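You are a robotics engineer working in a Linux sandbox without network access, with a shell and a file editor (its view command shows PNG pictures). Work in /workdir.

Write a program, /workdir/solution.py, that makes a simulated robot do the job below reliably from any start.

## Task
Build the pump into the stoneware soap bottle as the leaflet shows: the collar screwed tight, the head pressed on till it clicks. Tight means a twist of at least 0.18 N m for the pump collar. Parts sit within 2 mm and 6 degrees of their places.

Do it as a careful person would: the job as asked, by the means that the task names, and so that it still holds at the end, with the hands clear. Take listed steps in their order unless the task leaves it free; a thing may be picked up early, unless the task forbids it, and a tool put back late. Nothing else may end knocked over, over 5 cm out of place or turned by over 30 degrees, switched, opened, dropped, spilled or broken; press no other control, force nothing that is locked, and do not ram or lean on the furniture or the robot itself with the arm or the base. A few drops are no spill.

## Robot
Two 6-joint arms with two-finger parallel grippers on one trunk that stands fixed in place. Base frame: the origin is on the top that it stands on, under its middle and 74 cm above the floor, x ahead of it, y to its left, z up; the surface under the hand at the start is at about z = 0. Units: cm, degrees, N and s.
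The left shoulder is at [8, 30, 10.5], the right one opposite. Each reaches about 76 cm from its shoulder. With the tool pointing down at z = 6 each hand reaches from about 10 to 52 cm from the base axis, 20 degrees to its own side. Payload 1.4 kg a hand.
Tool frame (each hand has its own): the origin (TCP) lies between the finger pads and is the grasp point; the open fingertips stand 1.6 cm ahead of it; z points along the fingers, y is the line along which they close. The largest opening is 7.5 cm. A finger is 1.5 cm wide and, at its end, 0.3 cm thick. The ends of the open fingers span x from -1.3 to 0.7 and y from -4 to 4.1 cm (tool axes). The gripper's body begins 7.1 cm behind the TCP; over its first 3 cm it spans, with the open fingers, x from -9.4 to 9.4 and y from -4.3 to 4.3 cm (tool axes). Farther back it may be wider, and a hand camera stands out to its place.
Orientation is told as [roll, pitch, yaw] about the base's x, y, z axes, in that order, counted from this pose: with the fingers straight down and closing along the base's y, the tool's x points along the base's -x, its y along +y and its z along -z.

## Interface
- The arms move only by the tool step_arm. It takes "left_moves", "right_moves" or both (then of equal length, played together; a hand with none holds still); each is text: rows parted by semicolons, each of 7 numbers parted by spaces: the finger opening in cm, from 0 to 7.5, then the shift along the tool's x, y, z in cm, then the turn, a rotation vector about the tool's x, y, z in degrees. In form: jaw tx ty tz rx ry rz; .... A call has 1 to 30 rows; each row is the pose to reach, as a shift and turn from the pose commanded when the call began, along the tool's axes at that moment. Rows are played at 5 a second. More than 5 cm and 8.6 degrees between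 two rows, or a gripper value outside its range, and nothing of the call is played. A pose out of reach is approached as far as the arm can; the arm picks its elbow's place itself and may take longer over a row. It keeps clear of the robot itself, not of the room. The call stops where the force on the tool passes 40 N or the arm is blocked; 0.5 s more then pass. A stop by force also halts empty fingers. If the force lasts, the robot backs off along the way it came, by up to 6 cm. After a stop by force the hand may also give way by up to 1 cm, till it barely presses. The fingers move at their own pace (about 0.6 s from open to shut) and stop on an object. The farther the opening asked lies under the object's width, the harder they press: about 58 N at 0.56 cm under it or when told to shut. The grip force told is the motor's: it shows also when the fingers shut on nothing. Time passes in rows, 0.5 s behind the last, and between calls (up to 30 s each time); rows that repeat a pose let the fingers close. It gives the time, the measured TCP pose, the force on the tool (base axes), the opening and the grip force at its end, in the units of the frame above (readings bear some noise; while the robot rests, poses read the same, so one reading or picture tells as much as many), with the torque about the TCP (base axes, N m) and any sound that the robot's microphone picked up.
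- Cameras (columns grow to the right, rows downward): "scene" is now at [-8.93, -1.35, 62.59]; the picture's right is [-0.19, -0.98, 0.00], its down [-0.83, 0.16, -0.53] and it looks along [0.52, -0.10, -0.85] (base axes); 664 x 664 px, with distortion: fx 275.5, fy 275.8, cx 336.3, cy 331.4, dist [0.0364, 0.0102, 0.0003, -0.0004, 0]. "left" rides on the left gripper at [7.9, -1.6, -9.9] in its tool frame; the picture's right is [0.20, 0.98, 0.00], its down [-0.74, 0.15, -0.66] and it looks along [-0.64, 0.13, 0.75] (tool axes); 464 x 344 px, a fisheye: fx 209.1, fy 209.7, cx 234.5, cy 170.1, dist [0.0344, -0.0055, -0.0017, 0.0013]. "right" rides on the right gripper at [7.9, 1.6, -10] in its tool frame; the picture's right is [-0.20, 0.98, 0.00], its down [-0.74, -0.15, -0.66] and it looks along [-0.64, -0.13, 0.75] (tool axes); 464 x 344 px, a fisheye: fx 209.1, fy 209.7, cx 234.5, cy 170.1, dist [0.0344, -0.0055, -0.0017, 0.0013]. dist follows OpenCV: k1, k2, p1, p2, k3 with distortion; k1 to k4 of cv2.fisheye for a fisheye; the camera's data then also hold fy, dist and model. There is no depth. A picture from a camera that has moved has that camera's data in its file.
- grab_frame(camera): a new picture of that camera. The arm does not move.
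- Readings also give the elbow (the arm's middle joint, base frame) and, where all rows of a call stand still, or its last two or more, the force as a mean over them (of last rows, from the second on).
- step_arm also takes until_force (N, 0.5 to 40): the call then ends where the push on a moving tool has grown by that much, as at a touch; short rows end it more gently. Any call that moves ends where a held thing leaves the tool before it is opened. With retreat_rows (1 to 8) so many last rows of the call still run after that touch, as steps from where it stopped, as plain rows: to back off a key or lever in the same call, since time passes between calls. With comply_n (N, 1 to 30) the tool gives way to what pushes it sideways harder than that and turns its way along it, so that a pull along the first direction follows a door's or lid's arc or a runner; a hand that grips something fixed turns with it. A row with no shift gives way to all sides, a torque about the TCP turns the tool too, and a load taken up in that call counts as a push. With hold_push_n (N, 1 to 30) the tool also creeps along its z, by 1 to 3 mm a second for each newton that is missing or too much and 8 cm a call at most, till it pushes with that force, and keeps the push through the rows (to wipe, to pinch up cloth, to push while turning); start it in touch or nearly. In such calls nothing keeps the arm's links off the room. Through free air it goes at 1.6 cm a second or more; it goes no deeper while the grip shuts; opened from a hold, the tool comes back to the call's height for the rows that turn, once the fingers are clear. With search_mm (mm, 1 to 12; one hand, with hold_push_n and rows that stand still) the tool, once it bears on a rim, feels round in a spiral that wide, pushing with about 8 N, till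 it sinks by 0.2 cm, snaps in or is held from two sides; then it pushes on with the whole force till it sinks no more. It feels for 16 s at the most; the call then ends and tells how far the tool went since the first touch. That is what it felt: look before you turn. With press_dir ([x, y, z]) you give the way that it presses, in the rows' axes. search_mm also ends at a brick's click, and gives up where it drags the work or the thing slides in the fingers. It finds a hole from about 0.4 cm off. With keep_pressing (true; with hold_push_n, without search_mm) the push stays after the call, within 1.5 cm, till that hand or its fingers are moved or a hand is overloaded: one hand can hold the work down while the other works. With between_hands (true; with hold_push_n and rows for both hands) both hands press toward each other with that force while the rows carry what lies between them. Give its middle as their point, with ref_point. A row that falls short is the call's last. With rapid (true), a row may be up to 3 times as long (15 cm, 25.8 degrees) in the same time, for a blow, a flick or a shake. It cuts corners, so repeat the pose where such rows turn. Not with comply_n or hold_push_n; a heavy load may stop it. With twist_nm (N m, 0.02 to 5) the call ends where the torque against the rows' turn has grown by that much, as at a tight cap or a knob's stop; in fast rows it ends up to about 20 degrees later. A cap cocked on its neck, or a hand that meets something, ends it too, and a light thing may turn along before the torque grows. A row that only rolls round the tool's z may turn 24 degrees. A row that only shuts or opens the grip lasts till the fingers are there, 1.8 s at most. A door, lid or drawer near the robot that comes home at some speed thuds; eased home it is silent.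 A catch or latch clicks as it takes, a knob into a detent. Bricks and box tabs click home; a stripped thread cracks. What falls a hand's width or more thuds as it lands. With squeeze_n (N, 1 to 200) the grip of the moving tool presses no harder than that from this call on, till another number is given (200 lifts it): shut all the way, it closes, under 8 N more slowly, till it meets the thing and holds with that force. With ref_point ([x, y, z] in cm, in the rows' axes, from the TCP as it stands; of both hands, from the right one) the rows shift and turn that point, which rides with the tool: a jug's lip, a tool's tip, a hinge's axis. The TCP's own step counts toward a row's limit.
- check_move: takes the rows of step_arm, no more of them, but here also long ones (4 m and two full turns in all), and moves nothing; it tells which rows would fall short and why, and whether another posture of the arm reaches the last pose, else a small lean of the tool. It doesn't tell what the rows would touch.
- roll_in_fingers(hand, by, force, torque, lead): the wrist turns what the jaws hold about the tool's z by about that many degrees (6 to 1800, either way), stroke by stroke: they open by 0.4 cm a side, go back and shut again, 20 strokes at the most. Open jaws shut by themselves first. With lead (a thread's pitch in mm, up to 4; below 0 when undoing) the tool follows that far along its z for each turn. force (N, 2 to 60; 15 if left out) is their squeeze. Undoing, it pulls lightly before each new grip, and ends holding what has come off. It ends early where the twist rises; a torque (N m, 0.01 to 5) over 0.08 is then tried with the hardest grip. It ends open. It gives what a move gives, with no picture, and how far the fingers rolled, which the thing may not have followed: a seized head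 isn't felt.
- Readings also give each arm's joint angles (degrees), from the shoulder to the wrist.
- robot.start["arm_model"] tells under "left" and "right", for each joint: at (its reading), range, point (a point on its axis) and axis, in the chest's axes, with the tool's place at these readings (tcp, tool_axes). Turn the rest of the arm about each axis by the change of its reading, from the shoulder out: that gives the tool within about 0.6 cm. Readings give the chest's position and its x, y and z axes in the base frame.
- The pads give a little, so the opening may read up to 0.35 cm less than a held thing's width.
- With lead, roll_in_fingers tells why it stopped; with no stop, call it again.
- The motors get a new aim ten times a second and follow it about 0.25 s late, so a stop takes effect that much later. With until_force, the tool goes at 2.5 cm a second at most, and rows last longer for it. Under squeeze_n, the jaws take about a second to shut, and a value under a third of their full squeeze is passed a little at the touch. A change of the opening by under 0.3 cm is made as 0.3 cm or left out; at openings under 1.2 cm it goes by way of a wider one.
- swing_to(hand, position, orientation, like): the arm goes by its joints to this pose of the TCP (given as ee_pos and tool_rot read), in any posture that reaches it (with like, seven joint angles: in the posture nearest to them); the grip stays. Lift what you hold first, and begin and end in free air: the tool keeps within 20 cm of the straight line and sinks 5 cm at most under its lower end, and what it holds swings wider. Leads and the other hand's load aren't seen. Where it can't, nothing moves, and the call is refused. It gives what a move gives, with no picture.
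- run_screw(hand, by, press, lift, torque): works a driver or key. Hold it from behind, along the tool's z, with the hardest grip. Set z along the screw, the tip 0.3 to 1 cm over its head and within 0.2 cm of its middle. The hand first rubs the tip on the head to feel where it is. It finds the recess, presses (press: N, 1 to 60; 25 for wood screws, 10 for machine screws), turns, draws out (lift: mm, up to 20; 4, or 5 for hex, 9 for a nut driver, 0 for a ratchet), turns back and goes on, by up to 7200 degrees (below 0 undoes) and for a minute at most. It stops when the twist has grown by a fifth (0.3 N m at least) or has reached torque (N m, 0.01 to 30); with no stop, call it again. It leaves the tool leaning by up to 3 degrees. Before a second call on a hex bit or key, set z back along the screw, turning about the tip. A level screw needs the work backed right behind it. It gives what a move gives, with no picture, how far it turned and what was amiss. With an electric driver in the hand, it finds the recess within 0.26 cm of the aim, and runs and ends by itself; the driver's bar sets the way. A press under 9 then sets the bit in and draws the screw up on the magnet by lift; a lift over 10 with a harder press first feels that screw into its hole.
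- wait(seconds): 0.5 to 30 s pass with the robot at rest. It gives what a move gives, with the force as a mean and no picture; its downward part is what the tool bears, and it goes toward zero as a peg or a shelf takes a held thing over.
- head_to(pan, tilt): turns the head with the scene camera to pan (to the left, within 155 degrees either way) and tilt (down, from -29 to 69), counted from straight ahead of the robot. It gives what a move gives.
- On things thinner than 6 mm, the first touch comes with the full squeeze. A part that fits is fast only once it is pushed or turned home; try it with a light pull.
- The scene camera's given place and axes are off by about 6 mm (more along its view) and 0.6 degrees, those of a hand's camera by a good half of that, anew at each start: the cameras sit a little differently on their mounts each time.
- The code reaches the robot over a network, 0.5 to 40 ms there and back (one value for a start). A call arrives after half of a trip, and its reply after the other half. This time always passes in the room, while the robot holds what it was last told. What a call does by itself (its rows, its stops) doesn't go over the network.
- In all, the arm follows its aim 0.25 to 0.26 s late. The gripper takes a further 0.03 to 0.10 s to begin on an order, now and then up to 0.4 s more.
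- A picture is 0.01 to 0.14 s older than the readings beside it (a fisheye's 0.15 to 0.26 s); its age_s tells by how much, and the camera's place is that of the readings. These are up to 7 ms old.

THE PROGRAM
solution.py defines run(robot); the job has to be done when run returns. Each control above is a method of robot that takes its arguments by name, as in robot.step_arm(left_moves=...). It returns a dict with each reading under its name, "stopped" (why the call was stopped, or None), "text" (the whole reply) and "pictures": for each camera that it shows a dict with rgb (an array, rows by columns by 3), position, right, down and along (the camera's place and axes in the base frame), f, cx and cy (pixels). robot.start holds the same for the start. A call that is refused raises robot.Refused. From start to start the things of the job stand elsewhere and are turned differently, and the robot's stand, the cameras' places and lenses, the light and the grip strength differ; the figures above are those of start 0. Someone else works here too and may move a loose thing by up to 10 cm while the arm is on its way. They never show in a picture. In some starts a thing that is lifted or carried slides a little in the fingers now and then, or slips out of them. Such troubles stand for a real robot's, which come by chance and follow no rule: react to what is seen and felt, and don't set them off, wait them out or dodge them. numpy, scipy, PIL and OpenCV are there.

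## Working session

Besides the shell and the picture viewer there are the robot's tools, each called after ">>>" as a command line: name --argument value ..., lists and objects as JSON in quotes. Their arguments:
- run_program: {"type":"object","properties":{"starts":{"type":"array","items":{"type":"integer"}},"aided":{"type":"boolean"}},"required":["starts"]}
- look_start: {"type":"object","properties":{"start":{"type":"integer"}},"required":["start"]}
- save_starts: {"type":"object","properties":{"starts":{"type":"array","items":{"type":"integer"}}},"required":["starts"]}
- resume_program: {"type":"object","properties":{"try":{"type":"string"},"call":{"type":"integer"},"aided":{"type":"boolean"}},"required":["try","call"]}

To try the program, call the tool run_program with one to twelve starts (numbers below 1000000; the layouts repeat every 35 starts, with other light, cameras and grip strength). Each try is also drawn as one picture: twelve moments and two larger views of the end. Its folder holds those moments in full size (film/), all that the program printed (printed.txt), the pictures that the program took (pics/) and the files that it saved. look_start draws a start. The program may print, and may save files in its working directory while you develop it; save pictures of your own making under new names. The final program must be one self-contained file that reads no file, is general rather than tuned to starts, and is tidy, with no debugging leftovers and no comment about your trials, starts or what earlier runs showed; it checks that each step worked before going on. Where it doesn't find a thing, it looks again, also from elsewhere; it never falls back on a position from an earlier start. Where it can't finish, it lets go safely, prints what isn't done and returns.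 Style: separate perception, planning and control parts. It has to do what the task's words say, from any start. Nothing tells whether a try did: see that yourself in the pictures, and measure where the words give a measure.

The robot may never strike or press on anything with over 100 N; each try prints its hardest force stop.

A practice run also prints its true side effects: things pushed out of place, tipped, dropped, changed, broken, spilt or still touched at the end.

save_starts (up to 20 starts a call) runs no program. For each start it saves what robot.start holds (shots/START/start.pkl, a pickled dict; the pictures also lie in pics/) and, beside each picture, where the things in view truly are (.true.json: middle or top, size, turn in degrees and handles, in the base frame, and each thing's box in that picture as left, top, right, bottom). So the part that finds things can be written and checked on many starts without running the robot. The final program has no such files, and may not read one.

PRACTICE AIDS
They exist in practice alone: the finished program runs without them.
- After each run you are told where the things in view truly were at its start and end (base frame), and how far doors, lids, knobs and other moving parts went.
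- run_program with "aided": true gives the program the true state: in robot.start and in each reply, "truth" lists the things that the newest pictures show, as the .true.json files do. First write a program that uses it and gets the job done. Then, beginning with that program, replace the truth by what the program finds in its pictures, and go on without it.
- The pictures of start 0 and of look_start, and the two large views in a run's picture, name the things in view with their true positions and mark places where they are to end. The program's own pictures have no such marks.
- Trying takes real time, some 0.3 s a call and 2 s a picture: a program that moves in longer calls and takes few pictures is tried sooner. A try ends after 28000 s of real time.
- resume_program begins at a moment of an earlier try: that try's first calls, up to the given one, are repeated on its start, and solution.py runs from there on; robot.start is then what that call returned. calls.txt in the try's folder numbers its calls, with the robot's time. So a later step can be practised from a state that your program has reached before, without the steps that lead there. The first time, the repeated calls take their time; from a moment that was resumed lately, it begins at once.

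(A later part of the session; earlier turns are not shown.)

```bash
cd /workdir; wc -l src/* dev/*; cat src/10_geometry.py src/20_shapes.py
```

```text
   173 src/10_geometry.py
   194 src/20_shapes.py
   251 src/30_vision.py
    93 src/31_kinds.py
   107 src/32_calibration.py
    69 src/34_eyes.py
   135 src/40_planning.py
    36 src/42_survey.py
   111 src/44_grasps.py
   195 src/50_control.py
   158 src/60_work.py
    34 dev/aided.py
     2 dev/build.sh
   102 dev/core.py
    22 dev/e2.py
    25 dev/e3.py
    18 dev/e4.py
    25 dev/e5.py
    23 dev/e6.py
    21 dev/e7.py
    72 dev/harness.py
    48 dev/kin.py
    49 dev/loc.py
    15 dev/mont.py
    45 dev/s1.py
    18 dev/s2.py
    35 dev/shape.py
    24 dev/truth.py
    53 dev/vis.py
    97 dev/xlib.py
  2250 total
import copy

import cv2
import numpy as np
from scipy.linalg import block_diag
from scipy.spatial import ConvexHull
from scipy.spatial.distance import cdist
from scipy.spatial.transform import Rotation

# ======================================================================================
# GEOMETRY: rigid poses (4 x 4 matrices) and the kinematics of the arms
# ======================================================================================

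RAD = np.pi / 180
UP = np.array([0.0, 0.0, 1.0])
SIDE = {"left": 1, "right": -1}
OTHER = {"left": "right", "right": "left"}


def unit(v):
    v = np.asarray(v, float)
    return v / (np.linalg.norm(v, axis=-1, keepdims=True) + 1e-12)


def rot(vector):
    """Rotation matrix of a rotation vector in degrees."""
    return cv2.Rodrigues(np.asarray(vector, float) * RAD)[0]


def rotvec(matrix):
    """Rotation vector, in degrees, of a rotation matrix."""
    m = matrix
    v = np.array([m[2, 1] - m[1, 2], m[0, 2] - m[2, 0], m[1, 0] - m[0, 1]]) / 2
    sine, cosine = np.linalg.norm(v), (np.trace(m[:3, :3]) - 1) / 2
    if sine < 1e-6 and cosine < 0:
        return cv2.Rodrigues(np.ascontiguousarray(m[:3, :3]))[0].ravel() / RAD
    return v * np.arctan2(sine, cosine) / max(sine, 1e-12) / RAD


def rot_x(angle):
    c, s = np.cos(angle * RAD), np.sin(angle * RAD)
    return np.array([[1, 0, 0], [0, c, -s], [0, s, c]])


def rot_y(angle):
    c, s = np.cos(angle * RAD), np.sin(angle * RAD)
    return np.array([[c, 0, s], [0, 1, 0], [-s, 0, c]])


def rot_z(angle):
    c, s = np.cos(angle * RAD), np.sin(angle * RAD)
    return np.array([[c, -s, 0], [s, c, 0], [0, 0, 1]])


def angle_between(a, b):
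    return np.arccos(np.clip(unit(a) @ unit(b), -1, 1)) / RAD


def rot_between(a, b):
    """The smallest rotation that takes direction a to direction b."""
    axis = np.cross(a, b)
    if np.linalg.norm(axis) < 1e-9:
        axis = np.cross(a, [0.6, 0.8, 0.0] if abs(unit(a)[2]) > 0.5 else UP)
    return rot(unit(axis) * angle_between(a, b))


def heading(v):
    return np.arctan2(v[1], v[0]) / RAD


def wrap(angle):
    return (angle + 180) % 360 - 180


def pose(position=(0, 0, 0), rotation=None):
    t = np.eye(4)
    t[:3, 3] = position
    if rotation is not None:
        t[:3, :3] = rotation
    return t


def inverse(t):
    return pose(-t[:3, :3].T @ t[:3, 3], t[:3, :3].T)


def apply(t, points):
    return np.asarray(points, float) @ t[:3, :3].T + t[:3, 3]


def shifted(t, shift):
    return pose(t[:3, 3] + shift, t[:3, :3])


def turned(t, rotation, about):
    return pose(about + rotation @ (t[:3, 3] - about), rotation @ t[:3, :3])


def moved(t, twist):
    """t shifted by twist[:3] and turned about its own origin by twist[3:], in base axes."""
    return pose(t[:3, 3] + twist[:3], rot(twist[3:]) @ t[:3, :3])


def difference(a, b):
    """The twist that moves pose b to pose a."""
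    return np.r_[a[:3, 3] - b[:3, 3], rotvec(a[:3, :3] @ b[:3, :3].T)]


def twists_about(axes, points, origin):
    """Twists at origin (as columns) of turns by one degree about these lines."""
    return np.hstack([np.cross(axes, origin - points) * RAD, axes]).T


JOINT_LOW = np.array([-148.0, -88, -88, -88, -88, -118])
JOINT_HIGH = np.array([148.0, 118, 85, 88, 88, 118])
TOOL_DOWN = np.diag([-1.0, 1.0, -1.0])
FLANGE_TO_TOOL = np.array([[0.0, 0, 1], [0, 1, 0], [-1, 0, 0]])
UPPER_ARM, FOREARM, WRIST = 26.4, np.array([24.5, 0, 6.0]), 7.4
WRIST_TO_TCP = np.array([4.4, 0, 16.63])


def shoulder(hand):
    return np.array([6.0, 30.0 * SIDE[hand], 10.5])


def chain(hand, q):
    """Points on the joints' axes, those axes, and the tool's pose."""
    r0 = rot_z(q[0])
    r1, r2, r3 = (r0 @ rot_y(a) for a in np.cumsum(q[1:4]))
    r4 = r3 @ rot_z(q[4])
    tool = r4 @ rot_x(q[5]) @ FLANGE_TO_TOOL
    points = shoulder(hand) + np.cumsum(
        [np.zeros(3), r0[:, 0] * 2, r1[:, 2] * UPPER_ARM, r2 @ FOREARM, r3[:, 0] * WRIST, np.zeros(3)], axis=0)
    axes = np.array([UP, r0[:, 1], r0[:, 1], r0[:, 1], r3[:, 2], r4[:, 0]])
    return points, axes, pose(points[5] + tool @ WRIST_TO_TCP, tool)


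def forward(hand, q):
    return chain(hand, q)[2]


def backward(hand, t):
    """Joint angles of a tool pose (elbow up), or None beyond the arm's length."""
    wrist = t[:3, 3] - t[:3, :3] @ WRIST_TO_TCP - shoulder(hand)
    yaw = heading(wrist)
    m = rot_z(-yaw) @ t[:3, :3] @ FLANGE_TO_TOOL.T
    pitch = np.arctan2(-m[2, 0], m[0, 0])
    out = np.hypot(wrist[0], wrist[1]) - 2 - WRIST * np.cos(pitch)
    up = wrist[2] + WRIST * np.sin(pitch)
    fore = np.hypot(FOREARM[0], FOREARM[2])
    cosine = (out ** 2 + up ** 2 - UPPER_ARM ** 2 - fore ** 2) / (2 * UPPER_ARM * fore)
    if abs(cosine) > 1:
        return None
    bend = np.arccos(cosine)
    lift = np.arctan2(out, up) - np.arctan2(fore * np.sin(bend), UPPER_ARM + fore * cosine)
    elbow = bend - np.arctan2(FOREARM[0], FOREARM[2])
    return np.array([yaw * RAD, lift, elbow, pitch - lift - elbow, np.arcsin(np.clip(m[1, 0], -1, 1)),
                     np.arctan2(-m[1, 2], m[1, 1])]) / RAD


def joint_margin(q):
    return -99.0 if q is None else min((q - JOINT_LOW).min(), (JOINT_HIGH - q).min())


def sweep(change):
    """About how many cm the hand travels, at most, when its joints change by so many degrees."""
    return np.abs(change) @ [45, 45, 40, 26, 19, 12] * RAD


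def tool_axes(azimuth, lean):
    """Tool pointing down with its back (-x) towards azimuth; a positive lean swings the
    fingers that way and the camera under the hand, a negative one the camera over it."""
    return rot_z(azimuth) @ rot_y(-lean) @ TOOL_DOWN


# ======================================================================================
# MODELS: the shapes of the things and of the gripper
# ======================================================================================


class Lathe:
    """A solid of revolution about the z axis of `frame`. The profile lists (radius, height)
    corners, going out along the bottom, up the outside and back in along the top. The corners
    numbered in `creases` show as an edge even where both their faces are seen."""

    CELL, BORDER = 0.02, 0.6

    def __init__(self, profile, frame=None, creases=()):
        self.frame, self.creases = np.eye(4) if frame is None else frame, creases
        self.corners = np.array(profile, float)
        along = unit(np.roll(self.corners, -1, 0) - self.corners)
        self.faces = np.stack([along[:, 1], -along[:, 0]], 1)
        self.low = np.array([0, self.corners[:, 1].min() - self.BORDER])
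        self.high = self.corners.max(0) + self.BORDER
        width, height = ((self.high - self.low) / self.CELL).astype(int) + 2
        inside = np.zeros((height, width), np.uint8)
        cv2.fillPoly(inside, [np.round((self.corners - self.low) / self.CELL).astype(np.int32)], 1)
        self.table = self.CELL * (cv2.distanceTransform(1 - inside, cv2.DIST_L2, 5)
                                  - cv2.distanceTransform(inside, cv2.DIST_L2, 5) + inside)

    def distance(self, points):
        p = apply(inverse(self.frame), points)
        flat = np.stack([np.hypot(p[..., 0], p[..., 1]), p[..., 2]], -1)
        near = np.clip(flat, self.low, self.high)
        cell = np.round((near - self.low) / self.CELL).astype(int)
        return self.table[cell[..., 1], cell[..., 0]] + np.linalg.norm(flat - near, axis=-1)

    def shell(self):
        """Points spread over the surface."""
        rings = [start + share * (end - start) for start, end in zip(self.corners, np.roll(self.corners, -1, 0))
                 for share in np.arange(0, 1, 1 / (1 + int(np.linalg.norm(end - start) / 1.2)))]
        points = np.vstack([[rot_z(turn)[:, 0] * r + UP * z for turn in np.arange(0, 360, 90 / (1 + int(r * 2)))]
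                            for r, z in rings])
        return apply(self.frame, points[np.unique((points / 0.3).round(), axis=0, return_index=True)[1]])

    def outline(self, eye, step):
        """Points where the solid ends as seen from eye, and the outward normals there."""
        eye = apply(inverse(self.frame), eye)
        reach, towards = np.hypot(eye[0], eye[1]) + 1e-9, np.arctan2(eye[1], eye[0])
        rows = [np.zeros((0, 5))]
        for i, (r, z) in enumerate(self.corners):
            before, after = self.faces[i - 1], self.faces[i]
            if r > 0 and before[0] * after[1] > before[1] * after[0]:
                turn = np.linspace(-np.pi, np.pi, max(8, int(2 * np.pi * r / step)), endpoint=False)
                view = np.stack([reach * np.cos(turn) - r, np.full_like(turn, eye[2] - z)], 1)
                a, b = view @ before, view @ after
                normal = unit(np.sign(a)[:, None] * (a[:, None] * after - b[:, None] * before))
                shown = (a * b < 0) | (np.minimum(a, b) > 0) & (i in self.creases)
                rows.append(np.column_stack([np.tile([r, z], (len(turn), 1)), normal, turn])[shown])
            end = self.corners[(i + 1) % len(self.corners)]
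            if after[0] > 0.05:
                cosine = (after[0] * r + after[1] * (z - eye[2])) / (after[0] * reach)
                count = int(np.linalg.norm(end - [r, z]) / step + 0.5)
                if abs(cosine) < 1 and count:
                    line = [r, z] + (np.arange(count)[:, None] + 0.5) / count * (end - [r, z])
                    rows += [np.column_stack([line, np.tile([*after, side * np.arccos(cosine)], (count, 1))])
                             for side in (-1, 1)]
        r, z, out, up, turn = np.vstack(rows).T
        c, s = np.cos(turn + towards), np.sin(turn + towards)
        return (apply(self.frame, np.stack([r * c, r * s, z], 1)),
                np.stack([out * c, out * s, up], 1) @ self.frame[:3, :3].T)


class Hull:
    """The convex solid round some corners."""

    def __init__(self, corners):
        self.corners = np.array(corners, float)
        hull = ConvexHull(self.corners)
        self.planes = np.unique(hull.equations.round(6), axis=0)
        self.edges = [(self.corners[np.delete(hull.simplices[i], k)], hull.equations[[i, j]])
                      for i, row in enumerate(hull.neighbors) for k, j in enumerate(row) if i < j]

    def distance(self, points):
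        return (points @ self.planes[:, :3].T + self.planes[:, 3]).max(-1)

    def shell(self):
        return self.corners

    def hides(self, eye, points, swell):
        start = self.planes[:, :3] @ eye + self.planes[:, 3] - swell
        rate = (points - eye) @ self.planes[:, :3].T + 1e-9
        cut = -start / rate
        return np.where(rate < 0, cut, 0).max(-1) < np.where(rate > 0, cut, 1).min(-1)

    def outline(self, eye, step):
        points, normals = [np.zeros((0, 3))], [np.zeros((0, 3))]
        for (start, end), planes in self.edges:
            a, b = planes[:, :3] @ eye + planes[:, 3]
            if a * b < 0:
                count = max(1, int(np.linalg.norm(end - start) / step))
                points.append(start + (np.arange(count)[:, None] + 0.5) / count * (end - start))
                normals.append(np.tile(unit(abs(b) * planes[0, :3] + abs(a) * planes[1, :3]), (count, 1)))
        return np.vstack(points), np.vstack(normals)


def loft(*sections):
    """The hull of rectangles, each given as (z, low x, high x, low y, high y)."""
    return Hull([(x, y, z) for z, x0, x1, y0, y1 in sections for x in (x0, x1) for y in (y0, y1)])


BOARD_HALF, BOARD_TOP, BOARD_BEVEL = np.array([14.0, 20.0]), 1.2, 0.3


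class Slab:
    """The work board: x across its depth, y along its width, with rounded edges."""

    def distance(self, points):
        d = np.abs(points - UP * BOARD_TOP / 2) - [*BOARD_HALF, BOARD_TOP / 2] + BOARD_BEVEL
        return np.linalg.norm(np.maximum(d, 0), axis=-1) + np.minimum(d.max(-1), 0) - BOARD_BEVEL

    def shell(self):
        return np.array([[*-BOARD_HALF, 0], [*BOARD_HALF, BOARD_TOP]])

    def outline(self, eye, step):
        points, normals = [], []
        for axis, sign in ((0, 1), (0, -1), (1, 1), (1, -1)):
            out, along = np.eye(3)[axis] * sign, np.eye(3)[1 - axis]
            spine = out * (BOARD_HALF[axis] - BOARD_BEVEL) + UP * (BOARD_TOP - BOARD_BEVEL)
            if eye @ out > BOARD_HALF[axis]:
                spine[2] = BOARD_BEVEL - 0.08
            normal = unit(np.cross(along, eye - spine))
            normal *= np.sign(normal @ out)
            run = np.arange(1 - BOARD_HALF[1 - axis], BOARD_HALF[1 - axis] - 0.9, max(step, 0.6))
            points.append(spine + BOARD_BEVEL * normal + run[:, None] * along)
            normals.append(np.tile(normal, (len(run), 1)))
        return np.vstack(points), np.vstack(normals)


def rod(start, end, radius, count):
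    """Spheres (x, y, z, radius) along a line."""
    return np.column_stack([np.linspace(start, end, count), np.full(count, radius)])


def finger_spheres():
    rows = []
    for z, back in ((1.45, -0.7), (1.05, -1.1), (0.6, -1.55), (0.1, -2.0), (-0.5, -2.6), (-1.2, -3.3),
                    (-2.0, -4.1), (-2.9, -5.1), (-3.9, -7.0), (-5.2, -9.7)):
        r = np.interp(z, [-4.5, -1.0, 1.4], [1.05, 0.36, 0.15])
        rows.append(rod([back + r, r, z], [0.68 - r, r, z], r, int((0.68 - back) / max(0.45, 1.3 * r)) + 1))
    return np.vstack(rows)


FINGER_SPHERES = finger_spheres()
FINGER_TIP = [(1.38, -0.43, 0.65, 0, 0.29), (-1.0, -2.56, 0.65, 0.05, 0.69)]
FINGER_ROOT = [(-1.0, -2.56, 0.65, 0.05, 0.69), (-4.0, -5.25, 0.65, 0.26, 1.87)]
FINGER_HULLS = [loft(*FINGER_TIP), loft(*FINGER_ROOT, (-5.7, -9.5, 0.65, 0.3, 2.25))]
PALM_HULL = loft((-5.5, -9.7, 0.7, -4.6, 4.6), (-8.6, -9.7, 0.7, -4.6, 4.6))


def gripper_spheres(hand, gap):
    finger = FINGER_SPHERES + [0, gap / 2, 0, 0]
    wide = max(4.4, gap / 2 + 2.3) - 1.5
    camera = [7.9, -1.6 * SIDE[hand], -10.7]
    return np.vstack([finger, finger * [1, -1, 1, 1], rod([-4.4, 0, -9.5], [-4.4, 0, -18], 3.1, 4),
                      *[rod([x, -wide, -6.9], [x, wide, -6.9], 1.9, 4) for x in (-8, -5.7, -3.4, -1.1)],
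                      rod([0, 0, -11.6], camera, 0.8, 6), [[*camera, 1.7]]])


class Figure:
    """An arm as it stands at joint angles q, as spheres; `load` adds spheres in the tool's frame."""

    def __init__(self, hand, base, q, gap, load=None):
        points, axes, tool = chain(hand, q)
        points, axes = apply(base, points), axes @ base[:3, :3].T
        self.tool, self.gap = base @ tool, gap
        hand_part = gripper_spheres(hand, gap)
        if load is not None:
            hand_part = np.vstack([load, hand_part])
        hand_part[:, :3] = apply(self.tool, hand_part[:, :3])
        self.links = np.vstack([rod(points[4] + axes[4] * 3.5, points[4] + axes[4] * 6.5, 3.5, 2),
                                rod(points[2], points[3], 4.2, 7), rod(points[3], points[4], 3.6, 3)[1:]])
        self.spheres = np.vstack([hand_part, self.links])
        self.upper_arm = rod(points[1], points[2], 5.0, 6)

    def hides(self, eye, points):
        local_eye, local = apply(inverse(self.tool), eye), apply(inverse(self.tool), points)
        hidden = PALM_HULL.hides(local_eye, local, 0.1)
        for flip in ([1, 1, 1], [1, -1, 1]):
            for hull in FINGER_HULLS:
                hidden |= hull.hides(local_eye * flip - [0, self.gap / 2, 0],
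                                     local * flip - [0, self.gap / 2, 0], 0.06)
        bulky = np.vstack([self.spheres[self.spheres[:, 3] > 2], self.spheres[-12:-11], self.upper_arm])
        bulky = bulky[np.linalg.norm(bulky[:, :3] - eye, axis=1) > bulky[:, 3] + 0.5]
        ahead = unit(points - eye) @ (bulky[:, :3] - eye).T
        crossed = (((bulky[:, :3] - eye) ** 2).sum(1) - ahead ** 2 < bulky[:, 3] ** 2) & (ahead > 0)
        return hidden | (crossed & (ahead < np.linalg.norm(points - eye, axis=-1, keepdims=True))).any(-1)
```

```bash
cd /workdir; cat src/30_vision.py src/31_kinds.py
```

```text
# ======================================================================================
# PERCEPTION 1: pictures, and fitting known shapes to their edges
# ======================================================================================


def spread(shift, turn):
    """Covariance of a pose with these deviations in cm and degrees."""
    return np.diag(np.r_[np.ones(3) * shift, np.ones(3) * turn] ** 2)


class Body:
    """Something with a pose. It may ride on a carrier: `seat` is then its pose on that, and
    `cov` says how well the seat is known."""

    carrier = None

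    @property
    def pose(self):
        return self.seat if self.carrier is None else self.carrier.pose @ self.seat

    @pose.setter
    def pose(self, at):
        self.seat = at if self.carrier is None else inverse(self.carrier.pose) @ at

    @property
    def position(self):
        return self.pose[:3, 3]

    def ride(self, carrier):
        at, self.carrier = self.pose, carrier
        self.pose = at

    def carriers(self):
        return [self] if self.carrier is None else [self, *self.carrier.carriers()]


class Picture(Body):
    """A picture with its lens and the camera's pose."""

    def __init__(self, data):
        self.rgb = np.ascontiguousarray(data["rgb"], np.float32)
        self.focal = np.array([data["f"], data["fy"]])
        self.centre = np.array([data["cx"], data["cy"]])
        self.dist = data["dist"]
        self.fisheye = data["model"] == "fisheye"
        u, _, vt = np.linalg.svd(np.column_stack([data["right"], data["down"], data["along"]]))
        self.pose = pose(data["position"], u @ vt)
        self.cov = spread(0.8, 0.8)
        self.screens = []

    @property
    def eye(self):
        return self.pose[:3, 3]

    def _lens(self, p):
        k = self.dist
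        if self.fisheye:
            r = np.hypot(p[..., 0], p[..., 1]) + 1e-9
            t = np.arctan2(r, p[..., 2])
            return p[..., :2] * (t * np.polyval([k[3], k[2], k[1], k[0], 1], t * t) / r)[..., None]
        x, y = np.moveaxis(p[..., :2] / np.maximum(p[..., 2:], 1e-3), -1, 0)
        r2 = x * x + y * y
        gain = np.polyval([k[4], k[1], k[0], 1], r2)
        return np.stack([x * gain + 2 * k[2] * x * y + k[3] * (r2 + 2 * x * x),
                         y * gain + 2 * k[3] * x * y + k[2] * (r2 + 2 * y * y)], -1)

    def project(self, points):
        return self._lens((points - self.eye) @ self.pose[:3, :3]) * self.focal + self.centre

    def covers(self, pixels, border=3):
        inside = ((pixels > border) & (pixels < np.array(self.rgb.shape[1::-1]) - 1 - border)).all(-1)
        if self.fisheye:
            inside &= np.linalg.norm(pixels - self.centre, axis=-1) < 231 - border
        return inside

    def sees(self, points, border=3):
        """Which points are in the picture and not behind the robot's hands."""
        seen = self.covers(self.project(points), border)
        for screen in self.screens:
            seen &= ~screen.hides(self.eye, points)
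        return seen

    def sample(self, pixels, image=None):
        image = self.rgb if image is None else image
        flat = np.clip(pixels, -9, 9999).reshape(-1, 2).astype(np.float32)
        rows = np.resize(flat, (len(flat) // 1024 + 1, 1024, 2)) if len(flat) else np.zeros((1, 1, 2), np.float32)
        values = cv2.remap(image, rows, None, cv2.INTER_LINEAR, borderMode=cv2.BORDER_REPLICATE)
        return values.reshape(-1, *image.shape[2:])[:len(flat)].reshape(pixels.shape[:-1] + image.shape[2:])

    def across(self, points, normals, offsets):
        """Colours along the normals of an outline, at these offsets in pixels: on three lines side by side."""
        start = self.project(points)
        size = np.linalg.norm(points - self.eye, axis=1, keepdims=True) / self.focal[0]
        out = self.project(points + normals * size) - start
        line = start[:, None] + offsets[:, None] * out[:, None]
        side = unit(out[:, None, ::-1] * [1, -1])
        return np.array([self.sample(line + k * side) for k in (-1, 0, 1)])


class Thing(Body):
    """Something of a known kind."""

    def __init__(self, kind, at, cov=None):
        self.kind, self.pose = kind, np.array(at, float)
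        self.cov = spread(0.5, 10) if cov is None else cov

    @property
    def axis(self):
        return self.pose[:3, 2]

    def distance(self, points):
        local = apply(inverse(self.pose), points)
        return np.min([solid.distance(local) for solid in self.kind.solids], axis=0)

    def hides(self, eye, points, start=0.12):
        """Which points lie behind this thing as seen from eye."""
        rays = unit(eye - points)
        middle = apply(self.pose, self.kind.middle) - points
        ahead = (middle * rays).sum(-1)
        near = (np.linalg.norm(middle - ahead[..., None] * rays, axis=-1) < self.kind.radius) \
            & (ahead > -self.kind.radius)
        points, rays = points[near], rays[near]
        way = np.maximum(ahead[near] - self.kind.radius, start)
        inside = np.zeros(len(way), bool)
        for _ in range(16):
            gap = self.distance(points + way[:, None] * rays)
            inside |= gap < -0.025
            way += np.maximum(gap, 0.1)
        near[near] = inside
        return near

    def outline(self, picture, others=(), spacing=2.0):
        """The visible points of the outline in a picture, and their normals."""
        step = spacing * np.linalg.norm(picture.eye - self.position) / picture.focal[0]
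        eye = apply(inverse(self.pose), picture.eye)
        points, normals = map(np.vstack, zip(*[solid.outline(eye, step) for solid in self.kind.solids]))
        points, normals = apply(self.pose, points), normals @ self.pose[:3, :3].T
        probes = points + normals * 0.04
        seen = picture.sees(probes)
        for thing in (self, *others):
            seen[seen] = ~thing.hides(picture.eye, probes[seen])
        return points[seen], normals[seen]


class Edges:
    """The edges that a picture has near a thing's outline, and how clear they are (0 to 1).
    `rates` tells by how many pixels each point of the outline moves out as the bodies move."""

    def __init__(self, thing, picture, reach, bodies=(), screens=()):
        self.thing, self.reach = thing, reach
        self.points, normals = thing.outline(picture, screens)
        offsets = np.arange(-reach - 2.5, reach + 2.6, 0.5)
        lines = picture.across(self.points, normals, offsets)
        self.colours, self.offsets = lines.mean(0), offsets[5:-5]
        tone = np.sqrt(self.colours + 10)
        slope = np.linalg.norm(tone[:, 2:] - tone[:, :-2], axis=2)
        peak = slope[:, 4:-4]
        self.clear = peak / (peak + thing.kind.contrast) * (peak >= np.maximum(slope[:, 3:-5], slope[:, 5:-3]))
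        self.clear *= thing.kind.borders(self.colours[:, 1:-9], self.colours[:, 9:-1])
        slant = np.linalg.norm(np.sqrt(lines[2] + 10) - np.sqrt(lines[0] + 10), axis=2)[:, 5:-5] / 2
        self.clear /= 1 + (slant / (0.4 * peak + 0.08)) ** 4
        scale = picture.focal[0] / np.linalg.norm(self.points - picture.eye, axis=1, keepdims=True)
        moving = thing.carriers()
        self.rates = np.hstack([np.zeros((len(scale), 0))] + [
            np.hstack([normals, np.cross(self.points - body.position, normals) * RAD]) * scale
            * ((body in moving) - (body is picture)) for body in bodies])

    def nearest(self, guess, width):
        """For each point, how far out the best edge near the guess lies, and how clear it is."""
        best = (self.clear * np.exp(-0.4 * ((self.offsets - np.c_[guess]) / width) ** 2)).argmax(1)
        rows = np.arange(len(best))
        change = np.diff(self.colours[rows[:, None], best[:, None] + np.arange(2, 9)], axis=1)
        weight = np.maximum((change * unit(change[:, 2] + change[:, 3])[:, None]).sum(2), 0) ** 2 + 1e-9
        return self.offsets[best] + weight @ np.arange(-1.25, 1.3, 0.5) / weight.sum(1), self.clear[rows, best]

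    def likeliest(self, step, cov):
        """The shift of the whole outline, of those that cov allows round step, that meets most edges."""
        modes, sizes, _ = np.linalg.svd(self.rates @ np.linalg.cholesky(cov), full_matrices=False)
        pixels = np.minimum(sizes / np.sqrt(len(modes)), self.reach / 2)
        modes, pixels = (modes * np.sqrt(len(modes)) * pixels)[:, pixels > 0.2], pixels[pixels > 0.2]
        best, start = np.zeros((1, len(pixels))), self.rates @ step
        random, widest = np.random.default_rng(0), int(np.clip(150 * np.prod(1 + pixels), 200, 8000))
        for count, scatter, blur, keep in ((widest, 1.3, 1.4, 40), (60, 1.2, 1.0, 12), (60, 0.5, 0.8, 4), (60, 0.2, 0.7, 1)):
            scatter = scatter if count == widest else np.minimum(scatter / pixels, 0.5)
            tried = np.vstack([best, *(best + scatter * random.normal(size=(count, *best.shape)))])
            table = np.pad(self.clear, ((0, 0), (6, 6)))
            table = np.max([np.roll(table, k, 1) * np.exp(-(k / blur) ** 2 / 8) for k in range(-5, 6)], axis=0)
            stride = 1 + len(modes) // (120 if count == widest else 300)
            rows = np.arange(0, len(modes), stride)
            cells = ((start[rows] + tried @ modes[rows].T + self.reach) * 2 + 6.5).astype(int)
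            score = table[rows, np.clip(cells, 0, table.shape[1] - 1)].sum(1) * stride
            best = tried[np.argsort((tried ** 2).sum(1) - score)[:keep]]
        return start + modes @ best[0]


def weigh(clear, misses, width):
    return 1.5 * clear ** 2 / (1 + (misses / width) ** 2) ** 1.5


def search(outlines, information):
    """Matches outlines as wholes, one after the other, so that each narrows the search for the next."""
    pull, matches = np.zeros(len(information)), []
    for edges in outlines:
        cov = np.linalg.inv(information)
        guess = edges.likeliest(cov @ pull, cov)
        offsets, clear = edges.nearest(guess, 1.2)
        weighted = edges.rates.T * weigh(clear, offsets - guess, 1.0) / 4
        information, pull = information + weighted @ edges.rates, pull + weighted @ offsets
        matches.append((offsets, clear))
    return matches, np.linalg.solve(information, pull)


def fit(things, pictures, reaches=(6, 3, 2, 2), others=()):
    """Moves things and cameras, each within its covariance, till outlines lie on edges.
    Each thing is told its `support`: the share of its outline that was found."""
    bodies = sorted([*things, *pictures], key=lambda body: len(body.carriers()))
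    seats = [body.seat for body in bodies]
    prior = block_diag(*[np.linalg.inv(body.cov + 1e-10 * np.eye(6)) for body in bodies])
    for thing in things:
        thing.points = thing.support = 0
    for reach in reaches:
        outlines = [Edges(thing, picture, reach, bodies,
                          [other for other in (*things, *others) if other is not thing and other.kind.opaque])
                    for thing in things for picture in pictures]
        outlines = [edges for edges in outlines if len(edges.points)]
        if not outlines:
            return
        if reach > 3:
            (matches, step), widths = search(outlines, prior), [1.5, 1.2, 1.0, 1.0]
        else:
            matches, step = [edges.nearest(0, reach) for edges in outlines], np.zeros(len(prior))
            widths = np.array([1.0, 0.6, 0.4, 0.3, 0.3]) * reach
        offsets, clear = np.hstack(matches)
        rates = np.vstack([edges.rates for edges in outlines])
        away = np.concatenate([difference(body.pose, body.pose @ inverse(body.seat) @ seat)
                               for body, seat in zip(bodies, seats)])
        for width in widths:
            weighted = rates.T * weigh(clear, offsets - rates @ step, width)
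            information = weighted @ rates + prior
            step = np.linalg.solve(information, weighted @ offsets - prior @ away)
        for body, twist in zip(bodies, step.reshape(-1, 6)):
            body.pose = moved(body.pose, twist)
    cov = np.linalg.inv(information)
    for i, body in enumerate(bodies):
        body.cov = cov[6 * i:6 * i + 6, 6 * i:6 * i + 6]
    found = (np.abs(offsets - rates @ step) < 0.9) & (clear > 0.3)
    for thing in things:
        own = np.concatenate([np.full(len(edges.points), edges.thing is thing) for edges in outlines])
        thing.points, thing.support = own.sum(), found[own].sum() / (own.sum() + 3)


def soft(value, width):
    """0 well below zero, 1 well above it."""
    return 0.5 + 0.5 * np.tanh(value / width)


def blueness(rgb):
    return np.log((rgb[..., 2] + 8) / (rgb[..., 0] + 8))


def any_borders(inner, outer):
    return 1.0


def board_borders(inner, outer):
    return (soft(blueness(inner) + 0.03, 0.06) * soft(-0.08 - blueness(outer), 0.06)
            * soft(blueness(inner) - blueness(outer) - 0.25, 0.08)
            * soft(np.minimum(inner.max(-1), outer.max(-1)) - 50, 10))


def black_borders(inner, outer):
    return soft(outer.max(-1) / (inner.max(-1) + 10) - 1.35, 0.15) * soft(120 - inner.max(-1), 15)


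def white_borders(inner, outer):
    return soft(0.3 - np.abs(blueness(inner) + 0.05), 0.05) * soft(inner.max(-1) - 30, 12)


def blue_borders(inner, outer):
    return soft(blueness(inner) - 0.45, 0.1) * soft(blueness(inner) - blueness(outer) - 0.15, 0.08)


def brass_borders(inner, outer):
    return soft(-0.1 - blueness(inner), 0.1) * soft(blueness(outer) - blueness(inner), 0.15)


def wood_borders(inner, outer):
    return soft(-0.25 - blueness(inner), 0.08) * soft(blueness(outer) - blueness(inner) - 0.2, 0.1)


class Kind:
    """What is known of a thing: its solids, and how its edges look."""

    def __init__(self, name, solids, borders, contrast=0.5, opaque=True):
        self.name, self.solids, self.borders, self.contrast, self.opaque = name, solids, borders, contrast, opaque
        self.shell = np.vstack([solid.shell() for solid in solids])
        self.middle = (self.shell.min(0) + self.shell.max(0)) / 2
        self.radius = np.linalg.norm(self.shell - self.middle, axis=1).max() + 0.1


def tube(start, end, radius):
    """A closed cylinder between two points."""
    start, end = np.array(start, float), np.array(end, float)
    length = np.linalg.norm(end - start)
    return Lathe([(0, 0), (radius, 0), (radius, length), (0, length)], pose(start, rot_between(UP, end - start)))


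BOARD = Kind("board", [Slab()], board_borders, 0.2)
BOTTLE = Kind("bottle", [Lathe([(0, 0), (2.75, 0), (2.9, 0.15), (2.9, 8.0), (2.77, 8.45), (2.3, 8.76), (1.47, 8.82),
                                (1.47, 10.35), (1.42, 10.4), (1.14, 10.4), (1.14, 6), (0, 6)], creases=[9])],
              white_borders)
GASKET = Kind("gasket", [Lathe([(1.1, 0), (1.41, 0), (1.46, 0.05), (1.46, 0.22), (1.41, 0.27), (1.1, 0.27)])],
              black_borders)
BARREL = Kind("barrel", [Lathe([(0, 0), (0.3, 0), (0.3, 5.12), (1.07, 5.81), (1.07, 9.7), (1.455, 9.7), (1.455, 10),
                                (1.065, 10), (1.065, 10.79), (0.82, 10.79), (0.82, 7.1), (0, 7.1)], creases=[9])],
              white_borders, 0.3)
BALL = Kind("ball", [Lathe([(0.6 * np.sin(a), -0.6 * np.cos(a)) for a in np.linspace(0, np.pi, 13)])], any_borders)
SPRING = Kind("spring", [tube([0, 0, 0], [0, 0, 2.2], 0.72)], any_borders, opaque=False)
PISTON = Kind("piston", [Lathe([(0, 0), (0.7, 0), (0.745, 0.05), (0.745, 0.9), (0.7, 0.96), (0.49, 0.96), (0.49, 3.54),
                                (0.45, 3.58), (0, 3.58)])], blue_borders)
COLLAR = Kind("collar", [Lathe([(1.57, 0), (1.88, 0), (1.88, 2.56), (1.83, 2.61), (1.27, 2.61), (1.27, 2.93),
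                                (0.56, 2.93), (0.56, 2.3), (1.57, 2.3)], creases=[6])], brass_borders)
HEAD = Kind("head", [Lathe([(0.52, 0), (0.85, 0), (0.85, 0.96), (1.16, 0.96), (1.28, 1.08), (1.28, 2.02), (1.1, 2.2),
                            (0, 2.2), (0, 0.95), (0.52, 0.95)]),
                     tube([1.1, 0, 1.63], [3.75, 0, 1.63], 0.32), tube([3.65, 0, 1.66], [4.2, 0, 1.25], 0.32)],
            brass_borders)


def finger_pair(gap):
    return Kind("fingers", [loft(*[(z, x0, x1, side * (y0 + gap / 2), side * (y1 + gap / 2))
                                   for z, x0, x1, y0, y1 in sections])
                            for side in (1, -1) for sections in (FINGER_TIP, FINGER_ROOT)], black_borders, 0.3)


def peg(radius, height):
    return Kind("peg", [tube([0, 0, 0], [0, 0, height], radius)], wood_borders)


BLOCK = Kind("block", [loft((0, -2, 2, -2, 2), (3.6, -2, 2, -2, 2))], wood_borders)
GASKET_SEAT, BALL_SEAT = np.array([-5.5, 7.5, 2.12]), np.array([-6.0, -8.0, 2.95])
FIXTURES = [(BLOCK, (6, 13)), (peg(1.12, 0.9), GASKET_SEAT[:2]), (peg(0.6, 1.15), BALL_SEAT[:2]),
            (peg(0.42, 0.82), (-4.5, 14)), (peg(0.42, 0.6), (5.5, -14))]
```

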